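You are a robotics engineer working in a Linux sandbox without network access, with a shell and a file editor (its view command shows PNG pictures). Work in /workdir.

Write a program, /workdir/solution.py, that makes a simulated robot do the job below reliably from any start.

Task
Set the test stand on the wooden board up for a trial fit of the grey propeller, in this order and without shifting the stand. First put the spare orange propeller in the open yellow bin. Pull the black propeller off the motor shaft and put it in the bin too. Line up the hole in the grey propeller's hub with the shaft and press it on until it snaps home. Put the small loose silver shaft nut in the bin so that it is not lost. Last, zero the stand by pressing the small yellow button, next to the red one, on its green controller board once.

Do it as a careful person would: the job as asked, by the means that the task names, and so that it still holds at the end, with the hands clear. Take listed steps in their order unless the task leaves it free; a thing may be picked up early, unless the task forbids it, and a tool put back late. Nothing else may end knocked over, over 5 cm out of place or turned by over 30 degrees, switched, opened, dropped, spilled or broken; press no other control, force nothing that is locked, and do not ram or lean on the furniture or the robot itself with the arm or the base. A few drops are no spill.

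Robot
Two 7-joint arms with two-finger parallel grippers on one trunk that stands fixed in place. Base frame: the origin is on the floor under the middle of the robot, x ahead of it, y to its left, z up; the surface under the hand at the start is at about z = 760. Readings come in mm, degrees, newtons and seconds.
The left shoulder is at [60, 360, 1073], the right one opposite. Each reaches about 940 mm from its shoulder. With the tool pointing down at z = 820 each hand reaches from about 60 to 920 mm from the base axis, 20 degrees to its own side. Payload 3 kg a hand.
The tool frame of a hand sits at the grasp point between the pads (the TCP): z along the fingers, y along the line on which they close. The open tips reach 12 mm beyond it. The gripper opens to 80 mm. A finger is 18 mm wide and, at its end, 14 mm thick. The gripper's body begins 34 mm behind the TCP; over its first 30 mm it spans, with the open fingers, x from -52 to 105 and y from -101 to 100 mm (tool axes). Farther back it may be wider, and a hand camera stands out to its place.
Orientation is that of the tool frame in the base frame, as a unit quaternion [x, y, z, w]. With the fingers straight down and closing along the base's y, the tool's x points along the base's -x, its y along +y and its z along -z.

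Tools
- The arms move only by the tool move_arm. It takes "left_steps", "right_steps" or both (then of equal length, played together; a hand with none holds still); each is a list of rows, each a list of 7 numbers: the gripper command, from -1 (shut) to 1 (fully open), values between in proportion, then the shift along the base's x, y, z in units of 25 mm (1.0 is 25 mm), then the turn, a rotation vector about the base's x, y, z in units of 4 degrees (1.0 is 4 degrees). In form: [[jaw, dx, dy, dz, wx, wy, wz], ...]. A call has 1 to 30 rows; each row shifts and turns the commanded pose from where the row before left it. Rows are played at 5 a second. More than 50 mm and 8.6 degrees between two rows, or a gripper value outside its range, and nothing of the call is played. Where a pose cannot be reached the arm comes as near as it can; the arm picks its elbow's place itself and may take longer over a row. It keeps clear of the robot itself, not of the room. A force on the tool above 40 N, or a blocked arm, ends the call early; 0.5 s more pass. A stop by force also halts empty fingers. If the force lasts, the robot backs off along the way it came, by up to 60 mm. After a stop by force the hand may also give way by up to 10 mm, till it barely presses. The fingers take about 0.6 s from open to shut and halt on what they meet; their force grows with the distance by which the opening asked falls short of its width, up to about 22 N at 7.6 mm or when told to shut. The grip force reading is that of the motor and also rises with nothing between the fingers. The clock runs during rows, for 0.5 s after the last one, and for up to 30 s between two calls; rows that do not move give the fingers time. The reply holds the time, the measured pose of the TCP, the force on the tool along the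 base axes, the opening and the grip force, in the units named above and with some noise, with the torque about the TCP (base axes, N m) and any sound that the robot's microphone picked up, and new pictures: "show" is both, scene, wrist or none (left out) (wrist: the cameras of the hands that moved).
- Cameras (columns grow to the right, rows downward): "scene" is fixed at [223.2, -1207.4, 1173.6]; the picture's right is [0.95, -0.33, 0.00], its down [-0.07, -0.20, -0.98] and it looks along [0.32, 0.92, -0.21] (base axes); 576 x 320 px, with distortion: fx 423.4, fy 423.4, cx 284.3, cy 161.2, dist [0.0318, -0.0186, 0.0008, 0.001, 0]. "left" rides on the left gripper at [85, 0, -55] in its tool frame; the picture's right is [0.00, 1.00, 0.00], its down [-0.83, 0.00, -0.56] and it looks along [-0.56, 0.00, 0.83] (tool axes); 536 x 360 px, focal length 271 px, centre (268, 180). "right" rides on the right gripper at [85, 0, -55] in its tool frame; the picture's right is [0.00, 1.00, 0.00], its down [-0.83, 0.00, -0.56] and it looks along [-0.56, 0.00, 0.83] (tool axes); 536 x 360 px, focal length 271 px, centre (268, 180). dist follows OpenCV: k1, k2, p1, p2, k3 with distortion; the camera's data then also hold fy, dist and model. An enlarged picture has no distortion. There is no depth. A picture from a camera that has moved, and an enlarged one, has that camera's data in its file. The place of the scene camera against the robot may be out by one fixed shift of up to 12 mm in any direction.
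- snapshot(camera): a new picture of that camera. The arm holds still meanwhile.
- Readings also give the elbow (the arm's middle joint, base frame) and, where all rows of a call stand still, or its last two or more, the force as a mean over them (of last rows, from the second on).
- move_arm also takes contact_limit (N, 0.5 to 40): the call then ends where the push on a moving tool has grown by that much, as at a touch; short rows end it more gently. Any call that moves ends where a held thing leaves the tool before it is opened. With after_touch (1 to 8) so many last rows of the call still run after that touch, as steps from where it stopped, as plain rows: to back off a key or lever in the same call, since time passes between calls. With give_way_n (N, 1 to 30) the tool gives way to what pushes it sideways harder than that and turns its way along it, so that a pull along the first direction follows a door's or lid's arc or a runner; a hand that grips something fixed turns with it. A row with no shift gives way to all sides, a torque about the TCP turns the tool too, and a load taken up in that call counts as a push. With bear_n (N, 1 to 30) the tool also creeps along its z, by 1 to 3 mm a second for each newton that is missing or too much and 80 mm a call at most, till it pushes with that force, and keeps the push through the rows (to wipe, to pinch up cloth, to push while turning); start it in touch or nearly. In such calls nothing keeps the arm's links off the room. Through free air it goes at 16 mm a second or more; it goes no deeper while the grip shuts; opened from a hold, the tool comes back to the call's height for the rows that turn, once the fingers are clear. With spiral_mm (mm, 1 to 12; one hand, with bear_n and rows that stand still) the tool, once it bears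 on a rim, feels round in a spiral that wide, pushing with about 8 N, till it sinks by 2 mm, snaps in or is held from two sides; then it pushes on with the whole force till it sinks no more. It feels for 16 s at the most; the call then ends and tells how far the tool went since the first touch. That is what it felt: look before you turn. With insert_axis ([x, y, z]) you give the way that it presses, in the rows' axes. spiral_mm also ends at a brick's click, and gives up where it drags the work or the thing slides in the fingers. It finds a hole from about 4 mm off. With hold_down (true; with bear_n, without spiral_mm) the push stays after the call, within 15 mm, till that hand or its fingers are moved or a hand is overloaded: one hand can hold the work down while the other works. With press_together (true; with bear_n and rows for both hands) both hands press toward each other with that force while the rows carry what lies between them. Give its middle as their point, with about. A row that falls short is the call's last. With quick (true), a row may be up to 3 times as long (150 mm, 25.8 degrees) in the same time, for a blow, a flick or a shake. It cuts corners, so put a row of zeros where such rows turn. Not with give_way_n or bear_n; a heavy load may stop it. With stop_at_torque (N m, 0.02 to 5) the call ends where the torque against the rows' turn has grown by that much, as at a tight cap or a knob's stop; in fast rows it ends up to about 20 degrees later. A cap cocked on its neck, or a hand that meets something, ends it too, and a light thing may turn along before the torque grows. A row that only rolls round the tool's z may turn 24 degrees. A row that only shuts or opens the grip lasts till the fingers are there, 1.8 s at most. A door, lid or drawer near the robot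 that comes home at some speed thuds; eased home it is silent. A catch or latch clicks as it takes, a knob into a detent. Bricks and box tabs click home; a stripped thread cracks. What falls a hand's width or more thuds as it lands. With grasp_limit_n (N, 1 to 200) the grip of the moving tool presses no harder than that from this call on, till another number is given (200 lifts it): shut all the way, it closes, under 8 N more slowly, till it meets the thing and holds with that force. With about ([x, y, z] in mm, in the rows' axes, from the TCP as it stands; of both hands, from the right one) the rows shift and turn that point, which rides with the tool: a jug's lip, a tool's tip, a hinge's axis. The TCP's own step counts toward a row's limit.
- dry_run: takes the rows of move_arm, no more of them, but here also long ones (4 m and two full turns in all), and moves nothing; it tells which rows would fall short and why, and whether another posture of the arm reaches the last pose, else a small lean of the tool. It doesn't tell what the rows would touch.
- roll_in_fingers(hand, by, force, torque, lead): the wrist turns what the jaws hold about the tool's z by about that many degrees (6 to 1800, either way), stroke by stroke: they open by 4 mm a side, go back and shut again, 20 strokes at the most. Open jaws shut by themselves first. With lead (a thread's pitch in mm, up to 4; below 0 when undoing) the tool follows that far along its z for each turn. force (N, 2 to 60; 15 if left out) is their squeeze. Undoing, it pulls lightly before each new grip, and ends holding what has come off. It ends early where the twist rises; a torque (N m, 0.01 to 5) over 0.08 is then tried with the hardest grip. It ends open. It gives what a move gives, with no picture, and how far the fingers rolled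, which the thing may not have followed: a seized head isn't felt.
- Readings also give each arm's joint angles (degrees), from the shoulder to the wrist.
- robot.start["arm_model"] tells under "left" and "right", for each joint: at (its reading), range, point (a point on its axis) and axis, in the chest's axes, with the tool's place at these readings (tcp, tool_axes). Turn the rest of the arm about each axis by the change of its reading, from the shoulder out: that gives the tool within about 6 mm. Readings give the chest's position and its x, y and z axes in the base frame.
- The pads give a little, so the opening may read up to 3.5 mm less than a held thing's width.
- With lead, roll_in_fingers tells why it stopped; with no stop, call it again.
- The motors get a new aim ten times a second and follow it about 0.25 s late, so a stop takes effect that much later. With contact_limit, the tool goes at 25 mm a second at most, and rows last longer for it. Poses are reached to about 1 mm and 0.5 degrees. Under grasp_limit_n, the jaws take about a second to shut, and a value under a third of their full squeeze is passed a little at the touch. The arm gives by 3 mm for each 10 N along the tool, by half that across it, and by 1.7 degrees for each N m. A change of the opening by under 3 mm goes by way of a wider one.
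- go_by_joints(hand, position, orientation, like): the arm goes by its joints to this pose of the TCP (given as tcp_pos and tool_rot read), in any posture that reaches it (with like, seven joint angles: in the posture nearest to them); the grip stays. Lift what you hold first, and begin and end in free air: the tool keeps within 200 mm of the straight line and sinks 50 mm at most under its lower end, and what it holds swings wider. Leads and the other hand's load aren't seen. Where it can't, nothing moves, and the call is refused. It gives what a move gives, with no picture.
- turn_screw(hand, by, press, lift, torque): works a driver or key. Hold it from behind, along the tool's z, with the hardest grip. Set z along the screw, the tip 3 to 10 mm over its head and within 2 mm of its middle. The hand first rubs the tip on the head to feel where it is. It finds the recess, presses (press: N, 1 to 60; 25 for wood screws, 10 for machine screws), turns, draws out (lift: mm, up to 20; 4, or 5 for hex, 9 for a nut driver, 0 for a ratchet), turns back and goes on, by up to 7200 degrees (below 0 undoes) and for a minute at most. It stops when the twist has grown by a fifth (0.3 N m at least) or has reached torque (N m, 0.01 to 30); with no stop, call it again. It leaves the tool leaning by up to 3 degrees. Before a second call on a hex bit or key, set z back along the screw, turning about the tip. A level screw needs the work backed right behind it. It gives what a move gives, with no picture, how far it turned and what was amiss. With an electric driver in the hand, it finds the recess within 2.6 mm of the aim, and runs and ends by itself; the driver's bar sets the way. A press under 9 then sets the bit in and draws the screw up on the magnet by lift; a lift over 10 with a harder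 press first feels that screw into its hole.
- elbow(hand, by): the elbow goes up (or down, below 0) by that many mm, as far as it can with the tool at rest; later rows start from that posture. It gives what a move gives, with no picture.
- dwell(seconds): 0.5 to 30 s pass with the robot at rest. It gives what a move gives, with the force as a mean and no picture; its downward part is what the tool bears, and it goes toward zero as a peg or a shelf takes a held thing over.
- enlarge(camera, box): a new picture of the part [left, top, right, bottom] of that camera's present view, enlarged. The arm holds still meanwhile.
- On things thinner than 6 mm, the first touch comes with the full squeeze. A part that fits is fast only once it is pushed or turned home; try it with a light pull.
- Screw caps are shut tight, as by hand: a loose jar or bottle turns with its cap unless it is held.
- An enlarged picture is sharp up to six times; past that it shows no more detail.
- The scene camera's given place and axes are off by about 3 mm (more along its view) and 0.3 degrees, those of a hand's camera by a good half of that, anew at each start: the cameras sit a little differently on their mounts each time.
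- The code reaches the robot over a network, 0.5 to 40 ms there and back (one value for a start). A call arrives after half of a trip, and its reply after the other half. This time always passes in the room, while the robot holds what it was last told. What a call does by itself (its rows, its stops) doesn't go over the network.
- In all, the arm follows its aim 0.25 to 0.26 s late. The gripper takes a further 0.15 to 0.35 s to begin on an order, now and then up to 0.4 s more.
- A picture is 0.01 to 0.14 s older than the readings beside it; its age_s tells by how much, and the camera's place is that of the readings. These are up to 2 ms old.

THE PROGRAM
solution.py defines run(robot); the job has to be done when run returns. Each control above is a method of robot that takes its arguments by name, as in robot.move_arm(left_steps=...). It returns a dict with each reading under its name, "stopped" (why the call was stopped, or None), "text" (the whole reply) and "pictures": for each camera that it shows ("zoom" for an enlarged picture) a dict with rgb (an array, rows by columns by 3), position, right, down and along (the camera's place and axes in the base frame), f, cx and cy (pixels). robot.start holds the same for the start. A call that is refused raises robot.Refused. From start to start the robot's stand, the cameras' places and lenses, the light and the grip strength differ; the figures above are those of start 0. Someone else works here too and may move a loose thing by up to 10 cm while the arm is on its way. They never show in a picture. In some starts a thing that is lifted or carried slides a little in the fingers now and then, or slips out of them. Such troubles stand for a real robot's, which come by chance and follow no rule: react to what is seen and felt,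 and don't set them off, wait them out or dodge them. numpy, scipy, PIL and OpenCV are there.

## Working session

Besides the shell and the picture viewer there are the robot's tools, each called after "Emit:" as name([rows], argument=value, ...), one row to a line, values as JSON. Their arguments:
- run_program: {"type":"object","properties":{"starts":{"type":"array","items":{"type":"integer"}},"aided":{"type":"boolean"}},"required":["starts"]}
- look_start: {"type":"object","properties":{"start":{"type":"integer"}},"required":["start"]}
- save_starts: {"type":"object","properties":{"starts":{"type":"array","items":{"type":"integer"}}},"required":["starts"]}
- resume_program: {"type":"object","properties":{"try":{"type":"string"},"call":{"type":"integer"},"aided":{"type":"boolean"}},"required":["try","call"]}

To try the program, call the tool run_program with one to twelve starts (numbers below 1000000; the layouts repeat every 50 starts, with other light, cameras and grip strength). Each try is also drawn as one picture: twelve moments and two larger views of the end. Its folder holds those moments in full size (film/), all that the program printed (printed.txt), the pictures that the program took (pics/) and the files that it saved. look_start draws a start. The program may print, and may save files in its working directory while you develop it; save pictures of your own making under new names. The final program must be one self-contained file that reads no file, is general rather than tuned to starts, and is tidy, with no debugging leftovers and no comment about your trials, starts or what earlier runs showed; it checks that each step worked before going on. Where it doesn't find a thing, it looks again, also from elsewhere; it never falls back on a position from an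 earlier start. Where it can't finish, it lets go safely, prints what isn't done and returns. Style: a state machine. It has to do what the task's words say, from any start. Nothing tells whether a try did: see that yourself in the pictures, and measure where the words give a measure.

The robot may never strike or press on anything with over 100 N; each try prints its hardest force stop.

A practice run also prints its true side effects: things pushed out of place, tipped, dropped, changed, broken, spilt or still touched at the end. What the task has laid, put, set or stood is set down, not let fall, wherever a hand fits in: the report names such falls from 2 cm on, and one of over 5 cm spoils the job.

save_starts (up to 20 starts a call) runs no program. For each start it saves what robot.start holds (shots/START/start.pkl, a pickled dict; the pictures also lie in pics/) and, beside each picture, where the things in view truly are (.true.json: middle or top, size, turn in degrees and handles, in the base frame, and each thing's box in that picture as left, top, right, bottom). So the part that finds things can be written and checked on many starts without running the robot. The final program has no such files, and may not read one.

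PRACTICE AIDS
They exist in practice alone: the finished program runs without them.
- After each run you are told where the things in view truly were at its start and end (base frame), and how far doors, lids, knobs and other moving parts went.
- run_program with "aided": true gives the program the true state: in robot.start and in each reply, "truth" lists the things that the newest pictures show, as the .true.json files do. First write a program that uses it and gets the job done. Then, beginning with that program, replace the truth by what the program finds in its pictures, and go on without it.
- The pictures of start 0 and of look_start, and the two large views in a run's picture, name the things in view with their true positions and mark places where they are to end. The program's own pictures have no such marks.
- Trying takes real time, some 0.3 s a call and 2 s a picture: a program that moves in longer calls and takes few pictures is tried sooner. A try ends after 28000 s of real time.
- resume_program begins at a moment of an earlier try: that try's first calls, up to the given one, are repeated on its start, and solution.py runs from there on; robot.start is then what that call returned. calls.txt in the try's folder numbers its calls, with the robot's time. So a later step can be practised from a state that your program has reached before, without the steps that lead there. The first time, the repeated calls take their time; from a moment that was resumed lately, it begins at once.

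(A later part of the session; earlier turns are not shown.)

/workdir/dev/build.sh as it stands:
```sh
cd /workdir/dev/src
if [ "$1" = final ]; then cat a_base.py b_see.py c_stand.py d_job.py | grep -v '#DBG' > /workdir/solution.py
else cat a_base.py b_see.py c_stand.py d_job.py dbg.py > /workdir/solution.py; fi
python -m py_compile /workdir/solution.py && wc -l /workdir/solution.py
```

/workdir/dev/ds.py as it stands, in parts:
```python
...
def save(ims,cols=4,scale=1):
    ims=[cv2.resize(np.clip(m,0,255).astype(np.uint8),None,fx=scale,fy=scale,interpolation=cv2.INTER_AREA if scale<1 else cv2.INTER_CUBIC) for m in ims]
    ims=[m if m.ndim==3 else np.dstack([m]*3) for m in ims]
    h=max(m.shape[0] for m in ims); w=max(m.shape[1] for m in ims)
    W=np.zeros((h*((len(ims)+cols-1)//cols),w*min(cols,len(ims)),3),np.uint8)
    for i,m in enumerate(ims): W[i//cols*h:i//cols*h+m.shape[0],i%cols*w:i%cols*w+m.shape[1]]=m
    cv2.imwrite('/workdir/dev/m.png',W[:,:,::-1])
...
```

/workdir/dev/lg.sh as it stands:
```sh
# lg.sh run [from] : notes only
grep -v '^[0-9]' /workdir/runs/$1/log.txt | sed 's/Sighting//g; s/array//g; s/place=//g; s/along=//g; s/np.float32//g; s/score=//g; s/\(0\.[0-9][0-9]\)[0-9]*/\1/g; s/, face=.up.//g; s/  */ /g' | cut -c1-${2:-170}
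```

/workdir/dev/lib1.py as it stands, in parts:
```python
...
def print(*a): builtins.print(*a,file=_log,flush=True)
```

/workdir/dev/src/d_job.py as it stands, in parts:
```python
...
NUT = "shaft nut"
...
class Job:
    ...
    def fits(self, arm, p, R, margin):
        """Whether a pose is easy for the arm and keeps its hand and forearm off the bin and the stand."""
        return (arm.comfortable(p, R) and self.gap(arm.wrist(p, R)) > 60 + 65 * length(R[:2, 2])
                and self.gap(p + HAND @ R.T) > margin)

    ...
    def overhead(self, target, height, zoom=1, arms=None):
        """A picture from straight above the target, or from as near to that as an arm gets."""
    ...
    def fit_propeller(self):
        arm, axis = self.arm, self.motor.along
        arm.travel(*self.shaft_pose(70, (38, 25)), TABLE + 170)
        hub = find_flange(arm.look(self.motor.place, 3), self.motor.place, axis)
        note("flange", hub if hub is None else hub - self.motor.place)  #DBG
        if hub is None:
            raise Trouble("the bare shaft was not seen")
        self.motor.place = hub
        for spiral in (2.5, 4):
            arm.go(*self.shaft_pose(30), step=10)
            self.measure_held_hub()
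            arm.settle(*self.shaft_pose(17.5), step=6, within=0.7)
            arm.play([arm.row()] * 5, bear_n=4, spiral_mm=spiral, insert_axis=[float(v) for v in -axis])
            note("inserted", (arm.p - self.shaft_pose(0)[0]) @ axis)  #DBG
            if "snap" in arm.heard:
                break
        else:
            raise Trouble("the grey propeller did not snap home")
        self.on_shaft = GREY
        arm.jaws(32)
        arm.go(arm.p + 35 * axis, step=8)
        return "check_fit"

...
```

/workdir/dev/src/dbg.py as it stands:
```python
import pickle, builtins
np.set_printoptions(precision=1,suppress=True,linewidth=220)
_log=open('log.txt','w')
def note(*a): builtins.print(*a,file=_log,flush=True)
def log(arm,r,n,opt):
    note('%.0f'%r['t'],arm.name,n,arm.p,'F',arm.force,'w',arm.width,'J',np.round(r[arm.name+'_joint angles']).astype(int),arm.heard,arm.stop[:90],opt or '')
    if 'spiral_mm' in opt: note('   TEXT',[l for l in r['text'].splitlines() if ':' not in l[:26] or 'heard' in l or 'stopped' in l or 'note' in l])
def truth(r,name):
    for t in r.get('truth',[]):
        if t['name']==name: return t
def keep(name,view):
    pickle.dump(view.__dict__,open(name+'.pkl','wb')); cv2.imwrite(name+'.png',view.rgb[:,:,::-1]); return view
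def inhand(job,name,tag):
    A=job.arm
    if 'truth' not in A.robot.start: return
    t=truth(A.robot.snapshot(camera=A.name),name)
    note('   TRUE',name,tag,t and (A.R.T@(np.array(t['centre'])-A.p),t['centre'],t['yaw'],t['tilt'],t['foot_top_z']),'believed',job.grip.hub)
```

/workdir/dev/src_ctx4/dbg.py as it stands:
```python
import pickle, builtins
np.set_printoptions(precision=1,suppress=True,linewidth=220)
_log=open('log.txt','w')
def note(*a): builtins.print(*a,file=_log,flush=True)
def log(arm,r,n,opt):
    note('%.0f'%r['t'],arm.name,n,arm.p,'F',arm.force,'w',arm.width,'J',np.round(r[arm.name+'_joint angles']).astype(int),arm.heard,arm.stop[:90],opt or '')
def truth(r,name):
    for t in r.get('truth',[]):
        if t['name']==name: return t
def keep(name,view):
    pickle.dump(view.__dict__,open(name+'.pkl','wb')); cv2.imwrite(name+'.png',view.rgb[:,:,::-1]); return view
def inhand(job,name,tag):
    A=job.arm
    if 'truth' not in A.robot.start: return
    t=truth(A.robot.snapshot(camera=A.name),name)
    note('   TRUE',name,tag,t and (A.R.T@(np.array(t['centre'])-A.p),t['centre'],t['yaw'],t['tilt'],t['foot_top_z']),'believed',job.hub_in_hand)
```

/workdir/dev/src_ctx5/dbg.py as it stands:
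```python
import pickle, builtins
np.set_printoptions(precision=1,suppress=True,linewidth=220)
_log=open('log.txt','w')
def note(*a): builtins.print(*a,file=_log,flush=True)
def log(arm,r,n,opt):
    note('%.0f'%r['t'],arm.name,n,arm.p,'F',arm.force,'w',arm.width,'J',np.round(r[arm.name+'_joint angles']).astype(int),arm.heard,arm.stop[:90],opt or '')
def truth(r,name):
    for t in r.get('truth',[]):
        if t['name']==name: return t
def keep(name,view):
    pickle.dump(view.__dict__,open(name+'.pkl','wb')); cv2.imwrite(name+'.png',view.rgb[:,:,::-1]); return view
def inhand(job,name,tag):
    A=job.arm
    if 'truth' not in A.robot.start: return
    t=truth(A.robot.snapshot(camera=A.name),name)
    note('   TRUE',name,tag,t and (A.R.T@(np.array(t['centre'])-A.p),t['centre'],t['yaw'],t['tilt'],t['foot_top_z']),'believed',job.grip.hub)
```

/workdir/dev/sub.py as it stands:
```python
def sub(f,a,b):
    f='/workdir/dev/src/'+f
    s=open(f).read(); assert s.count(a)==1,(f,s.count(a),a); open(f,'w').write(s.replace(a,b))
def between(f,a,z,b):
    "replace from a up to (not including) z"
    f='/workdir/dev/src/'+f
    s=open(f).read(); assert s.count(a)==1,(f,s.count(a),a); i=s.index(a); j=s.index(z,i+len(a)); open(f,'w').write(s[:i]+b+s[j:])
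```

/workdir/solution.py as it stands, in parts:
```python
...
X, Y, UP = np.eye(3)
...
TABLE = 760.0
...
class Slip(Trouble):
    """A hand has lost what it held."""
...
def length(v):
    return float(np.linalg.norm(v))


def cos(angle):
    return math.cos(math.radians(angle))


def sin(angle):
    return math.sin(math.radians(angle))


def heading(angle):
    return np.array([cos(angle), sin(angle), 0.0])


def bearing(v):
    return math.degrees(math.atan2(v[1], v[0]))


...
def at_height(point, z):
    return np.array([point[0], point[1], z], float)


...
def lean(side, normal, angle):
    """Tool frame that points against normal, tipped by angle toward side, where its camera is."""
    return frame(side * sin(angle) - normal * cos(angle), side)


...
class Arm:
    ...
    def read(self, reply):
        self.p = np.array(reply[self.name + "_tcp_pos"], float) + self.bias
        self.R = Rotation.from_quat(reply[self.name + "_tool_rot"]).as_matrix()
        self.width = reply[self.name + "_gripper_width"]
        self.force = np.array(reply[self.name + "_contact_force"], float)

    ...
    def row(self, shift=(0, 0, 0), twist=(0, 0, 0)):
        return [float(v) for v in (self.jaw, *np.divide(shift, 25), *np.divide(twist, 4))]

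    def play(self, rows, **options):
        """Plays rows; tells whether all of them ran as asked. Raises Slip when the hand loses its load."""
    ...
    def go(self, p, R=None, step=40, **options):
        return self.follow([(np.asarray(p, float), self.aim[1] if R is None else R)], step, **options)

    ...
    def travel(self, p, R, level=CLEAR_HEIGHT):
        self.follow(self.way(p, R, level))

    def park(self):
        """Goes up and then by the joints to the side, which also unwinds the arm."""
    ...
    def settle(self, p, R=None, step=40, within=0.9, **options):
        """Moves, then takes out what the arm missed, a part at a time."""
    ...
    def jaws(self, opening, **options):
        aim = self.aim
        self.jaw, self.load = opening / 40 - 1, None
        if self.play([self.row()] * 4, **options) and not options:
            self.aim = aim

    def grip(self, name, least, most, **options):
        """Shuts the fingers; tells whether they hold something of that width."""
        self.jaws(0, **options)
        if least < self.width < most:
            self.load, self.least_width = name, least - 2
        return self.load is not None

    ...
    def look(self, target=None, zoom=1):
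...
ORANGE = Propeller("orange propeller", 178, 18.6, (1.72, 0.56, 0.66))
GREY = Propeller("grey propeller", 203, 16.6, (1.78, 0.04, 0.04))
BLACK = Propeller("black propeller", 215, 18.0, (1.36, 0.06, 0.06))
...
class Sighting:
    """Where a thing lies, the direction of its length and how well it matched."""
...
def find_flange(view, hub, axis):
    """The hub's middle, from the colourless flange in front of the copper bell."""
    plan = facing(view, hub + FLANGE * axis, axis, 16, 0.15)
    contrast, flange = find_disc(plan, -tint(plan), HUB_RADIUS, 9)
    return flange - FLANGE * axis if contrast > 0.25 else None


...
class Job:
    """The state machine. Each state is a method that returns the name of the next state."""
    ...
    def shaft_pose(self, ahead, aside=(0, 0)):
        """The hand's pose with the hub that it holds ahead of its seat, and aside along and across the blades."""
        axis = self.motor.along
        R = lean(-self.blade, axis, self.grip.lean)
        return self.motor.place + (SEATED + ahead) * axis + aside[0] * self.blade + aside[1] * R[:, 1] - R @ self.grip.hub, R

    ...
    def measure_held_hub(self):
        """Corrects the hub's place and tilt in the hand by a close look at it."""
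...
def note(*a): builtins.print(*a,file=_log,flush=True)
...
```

```bash
cd /workdir; cat > dev/t_ins.py <<'EOF'


import random
def run(robot):
    job=Job(robot)
    def fit(self):
        arm, axis = self.arm, self.motor.along
        arm.travel(*self.shaft_pose(70, (38, 25)), TABLE + 170)
        self.motor.place = find_flange(arm.look(self.motor.place, 3), self.motor.place, axis)
        arm.go(*self.shaft_pose(30), step=10)
        self.measure_held_hub()
        C=np.zeros(3)
        def lat():
            p,R=self.shaft_pose(0); d=arm.p-p
            return np.array([d@self.blade,d@R[:,1],d@axis])-C
        ax=[float(v) for v in -axis]
        def attempt(off,f,s):
            arm.settle(*self.shaft_pose(17.5+C[2],C[:2]+off),step=6,within=0.7)
            a=lat(); t0=robot.dwell(seconds=0.5)['t']
            arm.play([arm.row()]*5,bear_n=f,spiral_mm=s,insert_axis=ax)
            h=arm.heard; b=lat(); t1=robot.dwell(seconds=0.5)['t']; stop=arm.stop[28:50]; c=''
            if not h and b[2]<14:
                arm.play([arm.row()]*5,bear_n=4,spiral_mm=1,insert_axis=ax); h='then '+arm.heard; c=lat()
            note('EXP',f,s,'r %.1f'%length(a[:2]),a,'to',b,'%.1fs'%(t1-t0),stop,h,c)
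            b=lat()
            if 'snap' in h: C[:]+=b
            arm.go(arm.p+(22-b[2])*axis,step=3)
        rnd=random.Random(int(robot.start['left_tcp_pos'][0]))
        attempt(np.zeros(2),4,2)
        for k in range(6):
            for f,s in SETS:
                r=[0.7,1,1.3][k%3]; a=rnd.uniform(0,360)
                attempt(np.array((r*cos(a),r*sin(a))),f,s)
        return 'finish'
    Job.fit_propeller=fit
    job.run()
SETS=((1,2),(2,2),(2,3),(2,1.3),(4,1.8))
EOF
bash dev/build.sh; cat dev/t_ins.py >> solution.py
```

```text
1508 /workdir/solution.py
```

Emit:
run_program(starts=[8,5], aided=true)

```text
start 8: the program ran to its end; ended at 861 s after 330 calls; force stops 0; side effects: none; picture: runs/036_start8/film.png
truly, at the start (base frame, mm): orange propeller middle [550.0, -270.0, 765.0], turned -90.0 degrees; parts bin middle [550.0, 180.0, 822.0], turned -90.0 degrees; motor bell middle [827.0, -113.0, 874.0], turned to 0.0 degrees (shut 0.0, open 360.0); black propeller middle [811.0, -97.0, 874.0], turned -134.0 degrees; spinner nut middle [643.0, -170.0, 765.0], turned -90.0 degrees; marker pen middle [460.0, -450.0, 769.0], turned -90.0 degrees
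truly, at the end (base frame, mm): parts bin middle [550.0, 180.0, 822.0], turned -90.0 degrees; motor bell middle [828.0, -113.0, 874.0], turned to 59.6 degrees (shut 0.0, open 360.0); spinner nut middle [643.0, -170.0, 765.0], turned -90.0 degrees; marker pen middle [460.0, -450.0, 769.0], turned -90.0 degrees; 4 mm hex key middle [730.0, -465.0, 762.0], turned -70.0 degrees
truly, parts that move: motor bell turns from 0 (shut) to 360 (open) degrees: 0 at the start, -0.2 to 63.5 on the way, 59.6 at the end; zero button slides from 0 (shut) to 1 (open) mm: -0 at the start, -0 to -0 on the way, -0 at the end
Not done: the grey propeller is not on the shaft; the shaft nut is not in the bin; the stand is not zeroed

start 5: the program ran to its end; ended at 728 s after 300 calls; force stops 0; side effects: orange propeller was let fall 4 cm into its place; picture: runs/036_start5/film.png
truly, at the start (base frame, mm): orange propeller middle [450.0, -220.0, 765.0], turned -90.0 degrees; parts bin middle [450.0, 230.0, 822.0], turned -90.0 degrees; motor bell middle [727.0, -63.0, 874.0], turned to 0.0 degrees (shut 0.0, open 360.0); black propeller middle [711.0, -47.0, 874.0], turned -134.0 degrees; spinner nut middle [543.0, -120.0, 765.0], turned -90.0 degrees; big battery middle [730.0, -180.0, 781.0], turned 148.0 degrees; grey propeller middle [480.0, 0.0, 765.0], turned 0.0 degrees; pliers middle [685.0, 267.0, 768.0], turned -8.0 degrees
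truly, at the end (base frame, mm): parts bin middle [450.0, 230.0, 822.0], turned -90.0 degrees; motor bell middle [726.0, -60.0, 874.0], turned to 29.0 degrees (shut 0.0, open 360.0); black propeller middle [439.0, 252.0, 769.0], turned -111.0 degrees; spinner nut middle [543.0, -120.0, 765.0], turned -90.0 degrees; marker pen middle [360.0, -400.0, 769.0], turned -90.0 degrees; 4 mm hex key middle [630.0, -415.0, 762.0], turned -70.0 degrees; pliers middle [685.0, 267.0, 768.0], turned -8.0 degrees; small battery middle [685.0, -530.0, 778.0], turned 178.0 degrees; logger's USB plug middle [757.0, -399.0, 764.0], turned 96.0 degrees; big battery middle [729.0, -177.0, 781.0], turned 148.0 degrees
truly, parts that move: motor bell turns from 0 (shut) to 360 (open) degrees: 0 at the start, -0.1 to 30.4 on the way, 29 at the end
Not done: the grey propeller is not on the shaft; the shaft nut is not in the bin; the stand is not zeroed
```

```bash
cd /workdir; cat runs/036_start8/log.txt runs/036_start5/log.txt | grep -E "^EXP|TROUBLE" | sort -k2,3 -k5,5 | sed 's/heard: //; s/it sank and bears agai/SANK/; s/  */ /g' | cut -c5-130
```

```text
1 2 r 0.3 [-0.3 0.1 17.6] to [-0.6 -0.5 15.2] 19.4s 
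1 2 r 0.4 [ 0.3 0.3 17.5] to [ 0.1 1.4 15.5] 18.9s 
1 2 r 0.5 [ 0.1 -0.5 17.2] to [0.1 0.1 0.2] 14.2s : it sank and bears ag snap 
1 2 r 0.9 [ 0.3 0.9 17.9] to [ 0.1 -0.1 0.1] 18.4s : it sank and bears ag snap 
1 2 r 0.9 [-0.3 -0.9 17.8] to [-0.2 0.2 -0.1] 14.6s : it sank and bears ag snap 
1 2 r 0.9 [-0.4 0.8 17. ] to [-0. 0.1 0.1] 7.5s : it sank and bears ag snap 
1 2 r 0.9 [-0.5 -0.7 17.6] to [ 0. 0. -0.2] 7.5s : it sank and bears ag snap 
1 2 r 0.9 [-0.9 0.2 17.6] to [-0.1 -0.2 0.1] 9.0s : it sank and bears ag snap 
1 2 r 1.0 [-0.6 0.9 17.3] to [ 0. 0. -0.6] 8.8s : it sank and bears ag snap 
1 2 r 1.1 [-1.1 -0.3 17.4] to [-0.1 0.2 0.2] 14.7s : it sank and bears ag snap 
1 2 r 1.4 [ 1. -0.9 17.7] to [-0. -0. 0.2] 15.0s : it sank and bears ag snap 
1 2 r 1.6 [-1.2 1.1 17.5] to [-0.9 0.8 15.5] 19.3s 
2 1.3 r 0.4 [ 0.4 -0.2 17.5] to [0.3 0.4 0.5] 6.8s : it sank and bears ag snap 
2 1.3 r 0.5 [-0.1 0.5 17. ] to [-2.3 -0.3 15. ] 18.7s 
2 1.3 r 0.6 [-0.4 0.5 17. ] to [-0. -0.1 0.1] 10.5s : it sank and bears ag snap 
2 1.3 r 0.7 [ 0.7 0.3 17.3] to [0. 0. 0.] 10.6s : it sank and bears ag snap 
2 1.3 r 0.8 [-0.2 -0.8 18. ] to [ 0.4 -0.1 -0.2] 19.3s : it sank and bears ag snap 
2 1.3 r 0.9 [-0.8 -0.4 18. ] to [-4. -0.2 15.1] 19.3s 
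2 1.3 r 1.0 [-0.3 1. 17.3] to [-0. 0.1 0.1] 10.4s : it sank and bears ag snap 
2 1.3 r 1.1 [ 1.1 0.3 17. ] to [-0. -0.2 -0.3] 7.6s : it sank and bears ag snap 
2 1.3 r 1.1 [-1. -0.2 17.5] to [ 0.2 -0. -0. ] 10.2s : it sank and bears ag snap 
2 1.3 r 1.5 [-1.5 0.2 17.4] to [-0. -0.2 0. ] 13.9s : it sank and bears ag snap 
2 1.3 r 1.6 [ 1.2 1. 17.6] to [ 0.2 0.1 -0.4] 12.8s : it sank and bears ag snap 
2 1.3 r 1.9 [-0.9 -1.7 17.6] to [ 0.3 -0.1 0.2] 9.5s : it sank and bears ag snap 
2 2 r 0.5 [ 0.3 -0.4 18. ] to [0. 0. 0.3] 10.4s : it sank and bears ag snap 
2 2 r 0.6 [-0.3 -0.5 17. ] to [0. 0. 0.1] 18.7s : it sank and bears ag snap 
2 2 r 0.6 [-0.4 -0.3 17.1] to [ 0.1 -0.2 0.5] 13.9s : it sank and bears ag snap 
2 2 r 1.0 [-0.7 0.7 17.9] to [0.1 0.1 0.2] 7.6s : it sank and bears ag snap 
2 2 r 1.1 [-0.2 -1.1 17.6] to [-0.2 -0.1 0.4] 6.9s : it sank and bears ag snap 
2 2 r 1.1 [-1.1 0.3 17. ] to [-1.3 -0.5 15.4] 18.8s 
2 2 r 1.2 [ 0.9 0.8 17.7] to [ 0.1 -0.1 -0.4] 21.5s : it sank and bears ag snap 
2 2 r 1.3 [ 1.2 0.6 17.6] to [0. 0. 0.3] 12.2s : it sank and bears ag snap 
2 2 r 1.3 [ 1.3 -0.1 17.3] to [ 0.1 0.2 -0.1] 11.6s : it sank and bears ag snap 
2 2 r 1.4 [-0.8 1.2 17.8] to [ 0.1 -0.1 0.1] 18.4s : it sank and bears ag snap 
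2 2 r 1.5 [ 1.1 0.9 18.1] to [0.3 0.1 0.1] 8.3s : it sank and bears ag snap 
2 2 r 1.5 [-1. -1.1 17.7] to [-0.3 -0.2 -0.2] 21.4s : it sank and bears ag snap 
2 3 r 0.5 [ 0.4 0.3 17.6] to [ 0.1 -0.1 0.1] 17.9s : it sank and bears ag snap 
2 3 r 0.6 [ 0.6 0.3 17.7] to [ 0.7 -2.3 15.5] 18.9s 
2 3 r 0.8 [ 0.5 -0.7 17.8] to [ 0.1 -2.5 15.4] 18.9s 
2 3 r 0.9 [ 0.9 0.2 17.1] to [0. 0. 0.] 19.3s : it sank and bears ag snap 
2 3 r 1.0 [-1. 0.1 17.5] to [-1.7 -2.6 15.1] 19.2s 
2 3 r 1.2 [ 0.1 1.2 17. ] to [ 0.1 0.1 -0. ] 7.6s : it sank and bears ag snap 
2 3 r 1.2 [ 1. 0.6 17.7] to [ 2. -1.2 15.1] 18.9s 
2 3 r 1.3 [ 1.1 0.6 17.2] to [-0.1 0.1 0.1] 7.4s : it sank and bears ag snap 
2 3 r 1.3 [-0.6 1.2 17.4] to [-0.6 -1.7 15.5] 18.8s 
2 3 r 1.4 [-1.1 -0.9 17.4] to [-2. -2.5 15.3] 19.2s 
2 3 r 1.5 [-0.2 -1.5 18. ] to [-0.5 -3.2 15.6] 18.9s 
2 3 r 1.7 [ 0.2 -1.7 18. ] to [-0.1 0.1 0.1] 7.9s : it sank and bears ag snap 
4 1.8 r 0.4 [-0.4 0. 17.7] to [ 0.1 0.2 -0.1] 5.7s : it sank and bears ag snap 
4 1.8 r 0.6 [-0.6 -0. 17.6] to [-0.1 0. 0.2] 7.1s : it sank and bears ag snap 
4 1.8 r 0.7 [ 0.3 0.6 18. ] to [-0. 0.2 0.1] 7.3s : it sank and bears ag snap 
4 1.8 r 0.8 [-0.6 0.5 17.8] to [ 0.3 0.1 -0.6] 12.6s : it sank and bears ag snap 
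4 1.8 r 0.9 [ 0.8 0.4 17.7] to [ 0.2 0.3 -0.4] 7.3s : it sank and bears ag snap 
4 1.8 r 1.3 [ 0.4 -1.2 17.3] to [0.4 0.3 0.3] 7.6s : it sank and bears ag snap 
4 1.8 r 1.3 [ 1.3 -0. 17.7] to [-0.1 -0.2 -0.2] 7.2s : it sank and bears ag snap 
4 1.8 r 1.3 [-1.3 0.3 18.1] to [ 0.1 -0.2 0.1] 13.6s : it sank and bears ag snap 
4 1.8 r 1.4 [-1.2 0.7 17.9] to [0.1 0.1 0.3] 12.5s : it sank and bears ag snap 
4 1.8 r 1.5 [-0.1 -1.5 17.8] to [-0.2 -2.2 14.8] 18.6s 
4 1.8 r 1.5 [-1.4 0.4 17.8] to [-0.1 0.1 0.4] 12.1s : it sank and bears ag snap 
4 1.8 r 1.6 [-0.9 1.4 17.9] to [-0.2 0.6 0.1] 17.9s : it sank and bears ag snap 
4 2 r 0.3 [-0.3 -0.1 17.5] to [0.4 0.1 0.2] 6.8s : it sank and bears ag snap 
4 2 r 0.6 [-0.3 0.5 17.7] to [-0.1 -0.2 -1.3] 7.0s : it sank and bears ag snap 
```

```bash
cd /workdir; cat > /tmp/ed1.py <<'EOF'
exec(open('/workdir/dev/sub.py').read())
sub('d_job.py','for spiral in (2.5, 4):','for spiral in (1.8, 1.8, 2.3, 2.8):')
sub('d_job.py','bear_n=4, spiral_mm=spiral','bear_n=3, spiral_mm=spiral')
sub('dbg.py',"""\n    if 'spiral_mm' in opt: note('   TEXT',[l for l in r['text'].splitlines() if ':' not in l[:26] or 'heard' in l or 'stopped' in l or 'note' in l])""","")
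EOF
python /tmp/ed1.py; cat > dev/t_near.py <<'EOF'


import random
def run(robot):
    job=Job(robot)
    rnd=random.Random(int(robot.start['pictures']['left']['rgb'].sum())+SEED)
    TN={NUT:'spinner nut'}
    left=dict(COUNT); st={'n':0}
    def hook(state):
        real=getattr(Job,state)
        def f(self):
            arm=self.arm; name=arm.load
            if not left.get(name): return real(self)
            left[name]-=1
            for _ in range(200):
                d=rnd.uniform(15,55)
                if name!=NUT and rnd.random()<0.3:
                    ax=self.motor.along; spot=self.motor.place+ax*rnd.uniform(25,70)+np.cross(UP,ax)*rnd.uniform(-60,60); z=TABLE+110
                    if self.on_shaft: continue
                    yaw=bearing(ax)+90+rnd.uniform(-40,40)
                else:
                    s=rnd.choice((-1,-1,1)); spot=self.bin.place+Y*s*(75+d)+X*rnd.uniform(-50,60); yaw=rnd.uniform(-15,15); z=TABLE+150
                    if name==NUT: z=TABLE+105; yaw=90*-s
                R=lean(heading(yaw+(0 if name==NUT else rnd.choice((0,180)))),UP,self.grip.lean if name!=NUT else -20)
                p=at_height(spot,z)-R@self.grip.hub
                if self.fits(arm,p,R,4): break
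            else: return real(self)
            arm.travel(p,R); arm.load=None; arm.jaws(20)
            note('INDUCED',name,spot); st['pending']=name
            raise Slip(name,arm.p)
        setattr(Job,state,f)
    for s in ('hand_over','fit_propeller','put_nut'): hook(s)
    rec=Job.recover
    def recover(self):
        nxt=rec(self)
        name=st.pop('pending',None)
        if name:
            p=at_height(self.seen[name].place,TABLE); st['n']+=1
            v=self.overhead(p,420); keep('d%d_wide'%st['n'],v)
            t=truth(robot.snapshot(camera=self.arm.name),TN.get(name,name))
            note('LANDED',st['n'],name,t and (t['centre'],t['yaw'],t['tilt']))
        return nxt
    Job.recover=recover
    views=Job.table_views
    def few(self,hint):
        for k,x in enumerate(views(self,hint)):
            if hint is not None and k>2: return
            yield x
    Job.table_views=few
    state='survey'
    while state!='finish' and job.undone[0]!='zero':
        job.visits[state]+=1; note('>>>>',state)
        try: state=getattr(job,state)()
        except (Trouble,robot.Refused) as tr:
            note('TROUBLE',tr); print(state,tr)
            if isinstance(tr,Slip): job.seen[tr.thing]=Sighting(tr.place,X,0)
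            state='recover'
        if job.visits[state]>=(4 if state!='fetch_propeller' else 7):
            print('GAVE UP',job.undone[0]); note('GAVE UP'); job.undone.pop(0); job.visits.clear(); state='recover'
    for a in job.arms: a.park()
SEED=0;COUNT={ORANGE.name:1,BLACK.name:1,GREY.name:1,NUT:1}
EOF
bash dev/build.sh; cat dev/t_near.py >> solution.py
```

```text
1507 /workdir/solution.py
```

Emit:
run_program(starts=[0,1,2,3], aided=true)

```text
start 0: the program ran to its end; ended at 452 s after 242 calls; force stops 5, the hardest at 40 N; side effects: prop orange was dropped, not set down; prop was dropped, not set down; orange propeller was let fall 14 cm into its place; black propeller was let fall 14 cm into its place; picture: runs/037_start0/film.png
truly, at the start (base frame, mm): orange propeller middle [550.0, -270.0, 765.0], turned -90.0 degrees; parts bin middle [550.0, 180.0, 822.0], turned -90.0 degrees; motor bell middle [827.0, -113.0, 874.0], turned to 0.0 degrees (shut 0.0, open 360.0); black propeller middle [811.0, -97.0, 874.0], turned -134.0 degrees; spinner nut middle [643.0, -170.0, 765.0], turned -90.0 degrees; grey propeller middle [580.0, -50.0, 765.0], turned 0.0 degrees; pliers middle [785.0, 217.0, 768.0], turned -8.0 degrees; marker pen middle [460.0, -450.0, 769.0], turned -90.0 degrees
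truly, at the end (base frame, mm): orange propeller middle [556.0, 64.0, 765.0], turned 173.0 degrees; parts bin middle [550.0, 180.0, 822.0], turned -90.0 degrees; motor bell middle [827.0, -113.0, 874.0], turned to -0.4 degrees (shut 0.0, open 360.0); black propeller middle [591.0, 79.0, 769.0], turned -129.0 degrees; spinner nut middle [556.0, 240.0, 769.0], turned -172.0 degrees; marker pen middle [460.0, -450.0, 769.0], turned -90.0 degrees; grey propeller middle [522.0, 305.0, 765.0], turned -5.0 degrees; 4 mm hex key middle [730.0, -465.0, 762.0], turned -70.0 degrees; plug adapter middle [781.0, 347.0, 764.0], turned -75.0 degrees
truly, parts that move: motor bell turns from 0 (shut) to 360 (open) degrees: 0 at the start, -0.4 to 0 on the way, -0.4 at the end; zero button slides from 0 (shut) to 1 (open) mm: -0 at the start, -0 to -0 on the way, -0 at the end
hand_over the orange propeller slipped out of the fingers
GAVE UP orange
hand_over the black propeller slipped out of the fingers
drag_propeller no hand gets at the black propeller
drag_propeller no hand gets at the black propeller
drag_propeller no hand gets at the black propeller
GAVE UP black
fit_propeller the grey propeller slipped out of the fingers
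GAVE UP grey

start 1: the program crashed; ended at 98 s after 75 calls; force stops 0; side effects: prop orange was dropped, not set down; orange propeller was let fall 14 cm into its place; picture: runs/037_start1/film.png
truly, at the start (base frame, mm): orange propeller middle [450.0, -220.0, 765.0], turned -90.0 degrees; parts bin middle [450.0, 230.0, 822.0], turned -90.0 degrees; motor bell middle [727.0, -63.0, 874.0], turned to 0.0 degrees (shut 0.0, open 360.0); black propeller middle [711.0, -47.0, 874.0], turned -134.0 degrees; spinner nut middle [543.0, -120.0, 765.0], turned -90.0 degrees; pliers middle [685.0, 267.0, 768.0], turned -8.0 degrees; grey propeller middle [480.0, 0.0, 765.0], turned 0.0 degrees; plug adapter middle [681.0, 396.0, 764.0], turned -75.0 degrees
truly, at the end (base frame, mm): orange propeller middle [476.0, 136.0, 765.0], turned -179.0 degrees; parts bin middle [450.0, 230.0, 822.0], turned -90.0 degrees; motor bell middle [727.0, -63.0, 874.0], turned to 0.0 degrees (shut 0.0, open 360.0); black propeller middle [711.0, -47.0, 874.0], turned -134.0 degrees; spinner nut middle [543.0, -120.0, 765.0], turned -90.0 degrees; grey propeller middle [480.0, 0.0, 765.0], turned 0.0 degrees; pliers middle [685.0, 267.0, 768.0], turned -8.0 degrees; marker pen middle [360.0, -400.0, 769.0], turned -90.0 degrees; plug adapter middle [681.0, 396.0, 764.0], turned -75.0 degrees; module plug middle [783.0, -31.0, 773.0], turned 106.0 degrees; 4 mm hex key middle [630.0, -415.0, 762.0], turned -70.0 degrees; module lead middle [807.0, -21.0, 774.0]; module lead middle [805.0, -23.0, 773.0]; sleeved power module middle [824.0, 12.0, 773.0], turned 161.0 degrees; motor wire middle [830.0, -18.0, 792.0]; motor wire middle [830.0, -22.0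, 796.0]
truly, parts that move: motor bell turns from 0 (shut) to 360 (open) degrees: 0 at the start, 0 to 0 on the way, 0 at the end
hand_over the orange propeller slipped out of the fingers
drag_propeller no hand gets at the orange propeller
recover 1.0025 is not a number from -1 to 1
recover 1.0025 is not a number from -1 to 1
recover 1.0025 is not a number from -1 to 1
GAVE UP orange
recover 1.0025 is not a number from -1 to 1
recover 1.0025 is not a number from -1 to 1
recover 1.0025 is not a number from -1 to 1
recover 1.0025 is not a number from -1 to 1
GAVE UP black
recover 1.0025 is not a number from -1 to 1
recover 1.0025 is not a number from -1 to 1
recover 1.0025 is not a number from -1 to 1
recover 1.0025 is not a number from -1 to 1
GAVE UP grey
recover 1.0025 is not a number from -1 to 1
recover 1.0025 is not a number from -1 to 1
recover 1.0025 is not a number from -1 to 1
recover 1.0025 is not a number from -1 to 1
GAVE UP nut
Traceback (most recent call last):
  File "solution.py", line 1567, in run
    for a in job.arms: a.park()
                       ~~~~~~^^
  File "solution.py", line 276, in park
    self.play(self.rows(self.aim, (at_height(self.aim[0], max(self.aim[0][2], place[2])), self.aim[1]), 40))
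    ~~~~~~~~~^^^^^^^^^^^^^^^^^^^^^^^^^^^^^^^^^^^^^^^^^^^^^^^^^^^^^^^^^^^^^^^^^^^^^^^^^^^^^^^^^^^^^^^^^^^^^^^
  File "solution.py", line 232, in play
    reply = self.robot.move_arm(**{self.name + "_steps": rows[first:first + 30]}, **options)
Refused: 1.0025 is not a number from -1 to 1

start 2: the program ran to its end; ended at 427 s after 253 calls; force stops 1, the hardest at 40 N; side effects: prop was dropped, not set down; black propeller was let fall 14 cm into its place; picture: runs/037_start2/film.png
truly, at the start (base frame, mm): orange propeller middle [500.0, -270.0, 765.0], turned -90.0 degrees; parts bin middle [500.0, 180.0, 822.0], turned -90.0 degrees; motor bell middle [777.0, -113.0, 874.0], turned to 0.0 degrees (shut 0.0, open 360.0); black propeller middle [761.0, -97.0, 874.0], turned -134.0 degrees; spinner nut middle [593.0, -170.0, 765.0], turned -90.0 degrees; big battery middle [780.0, -230.0, 781.0], turned 148.0 degrees; marker pen middle [410.0, -450.0, 769.0], turned -90.0 degrees; grey propeller middle [530.0, -50.0, 765.0], turned 0.0 degrees; 4 mm hex key middle [680.0, -465.0, 762.0], turned -70.0 degrees
truly, at the end (base frame, mm): orange propeller middle [525.0, 151.0, 769.0], turned 24.0 degrees; parts bin middle [498.0, 179.0, 822.0], turned -90.0 degrees; motor bell middle [777.0, -113.0, 874.0], turned to -0.6 degrees (shut 0.0, open 360.0); black propeller middle [516.0, 6.0, 765.0], turned -123.0 degrees; spinner nut middle [491.0, 240.0, 769.0], turned 174.0 degrees; marker pen middle [410.0, -450.0, 769.0], turned -90.0 degrees; 4 mm hex key middle [680.0, -465.0, 762.0], turned -70.0 degrees; plug adapter middle [731.0, 346.0, 764.0], turned -75.0 degrees; pliers middle [735.0, 217.0, 768.0], turned -8.0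 degrees; grey propeller middle [453.0, 74.0, 765.0], turned 176.0 degrees; small battery middle [735.0, -580.0, 778.0], turned 178.0 degrees; big battery middle [780.0, -230.0, 781.0], turned 148.0 degrees
truly, parts that move: motor bell turns from 0 (shut) to 360 (open) degrees: 0 at the start, -0.6 to 0 on the way, -0.6 at the end
hand_over the orange propeller slipped out of the fingers
hand_over the black propeller slipped out of the fingers
GAVE UP black
fit_propeller the grey propeller slipped out of the fingers
drag_propeller no hand gets at the grey propeller
drag_propeller no hand gets at the grey propeller
drag_propeller no hand gets at the grey propeller
GAVE UP grey

start 3: the program ran to its end; ended at 504 s after 315 calls; force stops 0; side effects: prop grey tipped; prop was dropped, not set down; black propeller was let fall 14 cm into its place; picture: runs/037_start3/film.png
truly, at the start (base frame, mm): orange propeller middle [500.0, -220.0, 765.0], turned -90.0 degrees; parts bin middle [500.0, 230.0, 822.0], turned -90.0 degrees; motor bell middle [777.0, -63.0, 874.0], turned to 0.0 degrees (shut 0.0, open 360.0); black propeller middle [761.0, -47.0, 874.0], turned -134.0 degrees; spinner nut middle [593.0, -120.0, 765.0], turned -90.0 degrees; marker pen middle [410.0, -400.0, 769.0], turned -90.0 degrees; 4 mm hex key middle [680.0, -415.0, 762.0], turned -70.0 degrees
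truly, at the end (base frame, mm): orange propeller middle [509.0, 57.0, 765.0], turned 144.0 degrees; parts bin middle [500.0, 230.0, 822.0], turned -90.0 degrees; motor bell middle [777.0, -63.0, 874.0], turned to -0.4 degrees (shut 0.0, open 360.0); black propeller middle [514.0, 110.0, 768.0], turned -24.0 degrees; spinner nut middle [505.0, 290.0, 769.0], turned 179.0 degrees; marker pen middle [410.0, -400.0, 769.0], turned -90.0 degrees; 4 mm hex key middle [680.0, -415.0, 762.0], turned -70.0 degrees; plug adapter middle [731.0, 397.0, 764.0], turned -75.0 degrees; pliers middle [735.0, 267.0, 768.0], turned -8.0 degrees; small battery middle [735.0, -530.0, 778.0], turned 178.0 degrees
truly, parts that move: motor bell turns from 0 (shut) to 360 (open) degrees: 0 at the start, -0.4 to 0 on the way, -0.4 at the end; zero button slides from 0 (shut) to 1 (open) mm: -0 at the start, -0 to -0 on the way, -0 at the end; cell key slides from 0 (shut) to 2 (open) mm: -0 at the start, -0 to -0 on the way, -0 at the end
hand_over the orange propeller slipped out of the fingers
GAVE UP orange
hand_over the black propeller slipped out of the fingers
fetch_propeller the black propeller was not found
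fetch_propeller the black propeller was not found
fetch_propeller the black propeller was not found
GAVE UP black
fit_propeller the grey propeller slipped out of the fingers
fetch_propeller the fingers did not meet the table where it should be
fetch_propeller the fingers did not meet the table where it should be
fetch_propeller the fingers did not meet the table where it should be
GAVE UP grey
```

```bash
cd /workdir; sed -n '/INDUCED orange/,/GAVE UP/p' runs/037_start0/log.txt | sed 's/Sighting//g; s/array//g; s/  */ /g' | cut -c1-200 | head -50; for r in 037_start2 037_start3; do echo == $r; bash dev/lg.sh $r 130 | grep -v "^parked\|^bin\|>>>> recover\|TRUE\|>>>>"| sed -n '/INDUCED/,$p'; done
```

```text
INDUCED orange propeller [554. 68.3 760. ]
TROUBLE the orange propeller slipped out of the fingers
>>>> recover
91 right 4 [560.2 66.3 923.6] F [-0.2 0.2 0.4] w 24.2 J [26 50 13 66 10 95 35] 
92 right 6 [573.3 69.1 941.9] F [-0.5 0.5 0.5] w 24.2 J [ 26 52 13 58 10 100 36] 
94 right 4 [ 574.6 69.9 1069.6] F [ 0. 0.3 -0.5] w 24.2 J [ 29 60 15 25 10 123 43] out of reach 
parked right [ 479.7 -380. 1079.6]
101 left 12 [ 601.4 65. 1087.6] F [ 1.5 0.5 -0.4] w 80.2 J [ 15 37 13 62 8 112 29] 
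LANDED 1 orange propeller ([558.0, 64.0, 765.0], 179.0, 2)
>>>> check_bin
103 left 6 [ 592.1 175.8 1067.1] F [0.4 0.4 0.4] w 80.2 J [ 7 26 10 82 6 105 18] 
bin (place=([549.5, 179. , 760. ]), along=([ 1., -0., 0.]), score=0.9700003051757813)
>>>> fetch_propeller
105 left 9 [597.1 69.4 922.3] F [-0.4 -0.3 0. ] w 80.2 J [15 41 12 80 6 91 24] 
close look (place=([557.7, 63.5, 766. ]), along=([-1., 0., 0.]), score=np.float64(0.758168034172869))
>>>> drag_propeller
108 left 4 [ 593.1 68.6 1080. ] F [-0.6 -0.7 -1.2] w 80.2 J [ 15 34 13 69 8 109 28] 
parked left [ 479.5 379.2 1080.5]
drag [557.7 63.5 766. ] [ -1.7 -100. 0. ] [557.7 62.9 784.8] [ 0. 0.3 -0.9]
116 right 21 [557.8 64.4 810.3] F [-0.1 -0.2 -0.5] w 0.0 J [ 24 38 16 112 18 21 -70] 
119 right 15 [558.2 62.4 782.9] F [-0.2 0. 1. ] w 0.0 J [ 24 41 16 110 18 18 -71] stopped in row 12 (right hand): the force on the tool changed by as much as was asked; the {'contact_limit': 3}
122 right 13 [555.9 -6.5 774. ] F [0.1 0.1 0.3] w 14.2 J [ 13 39 21 119 20 14 -80] stopped in row 12 (right hand): the force on the tool passed its limit at 40 N (the readin {'bear_n': 4}
123 right 4 [555.4 -6.2 823.1] F [-0.4 -0.2 0.4] w 0.0 J [ 13 32 22 121 20 19 -77] 
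>>>> fetch_propeller
129 right 25 [597.4 -34.8 921.7] F [-0.9 -0.4 0. ] w 0.0 J [21 44 8 75 10 93 26] 
close look (place=([557.9, 64. , 766. ]), along=([-1., 0., 0.]), score=np.float64(0.625991388955838))
>>>> drag_propeller
drag [557.9 64. 766. ] [ -1.7 -100. 0. ] [557.9 63.5 784.8] [ 0. 0.3 -0.9]
135 right 22 [557.9 63.1 812.7] F [-0.5 0.2 0.3] w 0.0 J [ 17 39 23 112 7 20 -62] 
138 right 16 [556.9 61.4 783. ] F [ 0. -0.4 1.1] w 0.0 J [ 17 42 22 111 6 17 -62] stopped in row 11 (right hand): the force on the tool changed by as much as was asked; the {'contact_limit': 3}
141 right 13 [555. -23.8 773.9] F [-2.9 17.3 16.6] w 0.6 J [ 4 40 28 122 7 12 -72] {'bear_n': 4}
142 right 4 [554.2 -33.1 816.6] F [-0.2 -0.4 -0.1] w 0.0 J [ 1 33 30 125 8 16 -71] 
>>>> fetch_propeller
148 right 25 [596.3 -34.2 923.8] F [-0.2 0.2 0.1] w 0.0 J [13 44 19 75 4 92 29] 
close look (place=([558. , 64.2, 766. ]), along=([-1. , 0.1, 0. ]), score=np.float64(0.6351028555027057))
>>>> drag_propeller
drag [558. 64.2 766. ] [ -5.2 -99.9 0. ] [557.9 63.7 784.8] [ 0. 0.3 -0.9]
154 right 21 [561.8 65. 806.4] F [-0.1 -0.6 -0.3] w 0.0 J [ 9 43 30 111 -9 19 -49] 
156 right 14 [557.4 62.8 782.9] F [0.5 0. 1.3] w 0.0 J [ 10 45 28 111 -9 17 -49] stopped in row 11 (right hand): the force on the tool changed by as much as was asked; the {'contact_limit': 3}
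160 right 13 [552.2 -24.2 773.9] F [-2.8 15.8 15.7] w 0.6 J [ -2 42 32 123 -10 11 -56] {'bear_n': 4}
161 right 4 [553.8 -30.6 815.1] F [0.6 0.2 0.6] w 0.0 J [ -6 36 36 125 -8 16 -57] 
>>>> fetch_propeller
167 right 25 [590.1 -36.8 924.1] F [0.5 0.7 0.4] w 0.0 J [ 6 45 29 77 -2 91 33] 
close look (place=([557.8, 62.8, 766. ]), along=([-1. , 0.1, 0. ]), score=np.float64(0.6434256382198356))
>>>> drag_propeller
drag [557.8 62.8 766. ] [ -5.2 -99.9 0. ] [557.8 62.3 784.8] [ 0. 0.3 -0.9]
174 right 22 [555.2 60.7 808.3] F [-0.2 -0.3 0.5] w 0.0 J [ 0 45 37 112 -24 20 -38] 
176 right 14 [560.8 62.7 783.2] F [ 0.2 -0.2 1.2] w 0.0 J [ 3 49 35 110 -25 19 -38] stopped in row 11 (right hand): the force on the tool changed by as much as was asked; the {'contact_limit': 3}
179 right 13 [554.9 -23.2 774.2] F [-2.9 16.9 17.3] w 0.5 J [ -9 46 37 121 -26 13 -45] {'bear_n': 4}
181 right 4 [554.7 -29.2 815.7] F [-0.3 0.2 1. ] w 0.1 J [-14 40 42 124 -24 17 -46] 
== 037_start2
INDUCED black propeller [496.1 84. 760. ]
TROUBLE the black propeller slipped out of the fingers
LANDED 1 black propeller ([514.0, 16.0, 765.0], -125.0, 3)
close look (([515.5, 14.8, 766. ]), ([1. , 0.1, 0. ]), np.float64(0.66))
drag [515.5 14.8 766. ] [ 6.1 -49.6 0. ] [515.1 14.5 784.8] [ 0.3 0.2 -0.9]
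close look (([514.6, 12.9, 766. ]), ([1. , 0.2, 0. ]), np.float64(0.65))
drag [514.6 12.9 766. ] [ 8.7 -49.2 0. ] [514.2 12.5 784.8] [ 0.3 0.2 -0.9]
close look (([515.9, 8.3, 766. ]), ([1. , 0.2, 0. ]), np.float64(0.71))
drag [515.9 8.3 766. ] [ 10.4 -48.9 0. ] [515.9 8.3 783. ] [-0. -0. -1.]
close look (([515.8, 9.2, 766. ]), ([1. , 0.2, 0. ]), np.float64(0.68))
drag [515.8 9.2 766. ] [ 10.8 -48.8 0. ] [515.8 9.2 783. ] [-0. -0. -1.]
close look (([516.3, 5.5, 766. ]), ([1. , 0.3, 0. ]), np.float64(0.65))
GAVE UP
close look (([537.9, -60.9, 766. ]), ([1. , 0.1, 0. ]), np.float64(0.76))
near (([537.7, -60.7, 766. ]), ([1. , 0.1, 0. ]), np.float64(0.77))
INDUCED grey propeller [453.8 74.2 760. ]
TROUBLE the grey propeller slipped out of the fingers
LANDED 2 grey propeller ([453.0, 74.0, 765.0], 176.0, 0)
close look (([453.6, 73.6, 766. ]), ([-1. , 0.1, 0. ]), np.float64(0.78))
TROUBLE no hand gets at the grey propeller
close look (([453.8, 73.9, 766. ]), ([-1. , 0.1, 0. ]), np.float64(0.77))
TROUBLE no hand gets at the grey propeller
close look (([453.7, 73.8, 766. ]), ([-1. , 0.1, 0. ]), np.float64(0.78))
TROUBLE no hand gets at the grey propeller
GAVE UP
close look []
close look [(([ 528.5, -150.8, 766. ]), ([ 0.9, -0.3, 0. ]), np.float64(0.95))]
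near [(([ 531.8, -150.7, 766. ]), ([ 0.9, -0.3, 0. ]), np.float64(0.89))] Grip(hub=([-0., 0., 8.]), lean=0)
nut in bin (True, True)
== 037_start3
INDUCED orange propeller [521.5 113.4 760. ]
TROUBLE the orange propeller slipped out of the fingers
LANDED 1 orange propeller ([522.0, 111.0, 765.0], 151.0, 175)
close look (([520.9, 109.5, 766. ]), ([-0.9, 0.5, 0. ]), np.float64(0.73))
GAVE UP
shaft [-1.2 -1.2 1. ] [0.5 0.5 0.7]
shaft [0. 0. 0.3]
INDUCED black propeller [519.8 133.3 760. ]
TROUBLE the black propeller slipped out of the fingers
LANDED 2 black propeller ([516.0, 134.0, 770.0], -22.0, 116)
close look None
TROUBLE the black propeller was not found
close look None
TROUBLE the black propeller was not found
close look None
TROUBLE the black propeller was not found
GAVE UP
close look (([529.2, -1.6, 766. ]), ([1., 0., 0.]), np.float64(0.77))
near (([529.3, -1.5, 766. ]), ([1., 0., 0.]), np.float64(0.74))
INDUCED grey propeller [511.6 131.1 760. ]
TROUBLE the grey propeller slipped out of the fingers
LANDED 3 grey propeller ([510.0, 119.0, 773.0], 167.0, 164)
close look (([509.6, 118.1, 766. ]), ([-1. , 0.2, 0. ]), np.float64(0.64))
drag [509.6 118.1 766. ] [-22.5 -97.4 0. ] [578.2 102. 784.8] [-0.3 0.2 -0.9]
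close look (([497.6, 42.2, 766. ]), ([-1. , 0.1, 0. ]), np.float64(0.52))
near (([498.4, 41.9, 766. ]), ([-1. , 0.2, 0. ]), np.float64(0.53))
TROUBLE the fingers did not meet the table where it should be
close look (([497.3, 41.9, 766. ]), ([-1. , 0.1, 0. ]), np.float64(0.55))
near (([498.5, 42. , 766. ]), ([-1. , 0.2, 0. ]), np.float64(0.50))
TROUBLE the fingers did not meet the table where it should be
close look (([497. , 42.1, 766. ]), ([-1. , 0.1, 0. ]), np.float64(0.55))
near (([498.5, 41.8, 766. ]), ([-1. , 0.2, 0. ]), np.float64(0.48))
TROUBLE the fingers did not meet the table where it should be
GAVE UP
close look [(([ 593.2, -120.5, 766. ]), ([ 1. , -0.1, 0. ]), np.float64(0.95))]
near [(([ 595.2, -121.2, 766. ]), ([ 1., -0., 0.]), np.float64(0.96))] Grip(hub=([-0., 0., 8.]), lean=0)
nut in bin (True, True)
```

```bash
cd /workdir; bash dev/lg.sh 037_start3 150 | sed -n '1,/GAVE UP/p' | cut -c1-150; python - <<'EOF'
exec(open('/workdir/dev/ds.py').read())
save([cv2.imread(f)[60:270,150:390,::-1] for f in sorted(glob.glob('runs/037_*/d*_wide.png'))],5,1.3)
EOF
```

```text
>>>> survey
parked right [ 479.6 -379.5 1079.5]
parked left [ 478.5 379.1 1080.2]
parked right [ 479.9 -379.8 1079.4]
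{'orange propeller': (([ 500.8, -219.8, 766. ]), ([-0., 1., 0.]), np.float64(0.69)), 'grey propeller': (([528.9, -2.1, 766. ]), ([-1., 0., 0.]), np.fl
bin (([498.5, 229. , 760. ]), ([ 1., -0., -0.]), 0.98)
parked left [ 478.7 378.7 1079.7]
motor (([761.2, -47. , 874. ]), ([-0.7, 0.7, 0. ]), 0.72)
>>>> fetch_propeller
close look (([ 500.2, -219.6, 766. ]), ([0., 1., 0.]), np.float64(0.76))
near None
>>>> fetch_propeller
close look (([ 574.3, -208. , 766. ]), ([0., 1., 0.]), np.float64(0.61))
>>>> drag_propeller
drag [ 574.3 -208. 766. ] [-50. 1.3 0. ] [ 574.3 -208. 783. ] [-0. -0. -1.]
>>>> fetch_propeller
close look (([ 568.6, -207.3, 766. ]), ([-0., 1., 0.]), np.float64(0.56))
>>>> drag_propeller
drag [ 568.6 -207.3 766. ] [-50. -1.3 0. ] [ 568.6 -207.3 783. ] [ 0. -0. -1.]
>>>> fetch_propeller
close look (([ 560.9, -206.6, 766. ]), ([0.1, 1. , 0. ]), np.float64(0.66))
>>>> drag_propeller
drag [ 560.9 -206.6 766. ] [-49.6 6.1 0. ] [ 560.9 -206.6 783. ] [-0. -0. -1.]
>>>> fetch_propeller
close look (([ 548.4, -204. , 766. ]), ([0.1, 1. , 0. ]), np.float64(0.59))
>>>> drag_propeller
drag [ 548.4 -204. 766. ] [-49.7 5.7 0. ] [ 548.4 -204. 783. ] [-0. -0. -1.]
>>>> fetch_propeller
close look (([ 531.1, -203.1, 766. ]), ([0.3, 1. , 0. ]), np.float64(0.75))
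near (([ 531. , -203.4, 766. ]), ([0.3, 1. , 0. ]), np.float64(0.75))
 TRUE orange propeller picked (([-5.2, -0.5, 9.4]), [531.0, -203.0, 765.0], -106.0, 179, [760.0, 771.0]) believed [-5.1 -0. 10.1]
>>>> hand_over
INDUCED orange propeller [521.5 113.4 760. ]
TROUBLE the orange propeller slipped out of the fingers
>>>> recover
parked right [ 479.1 -380.6 1078.9]
LANDED 1 orange propeller ([522.0, 111.0, 765.0], 151.0, 175)
>>>> check_bin
bin (([498. , 228.5, 760. ]), ([ 1., -0., -0.]), 0.98)
>>>> fetch_propeller
close look (([520.9, 109.5, 766. ]), ([-0.9, 0.5, 0. ]), np.float64(0.73))
GAVE UP
```

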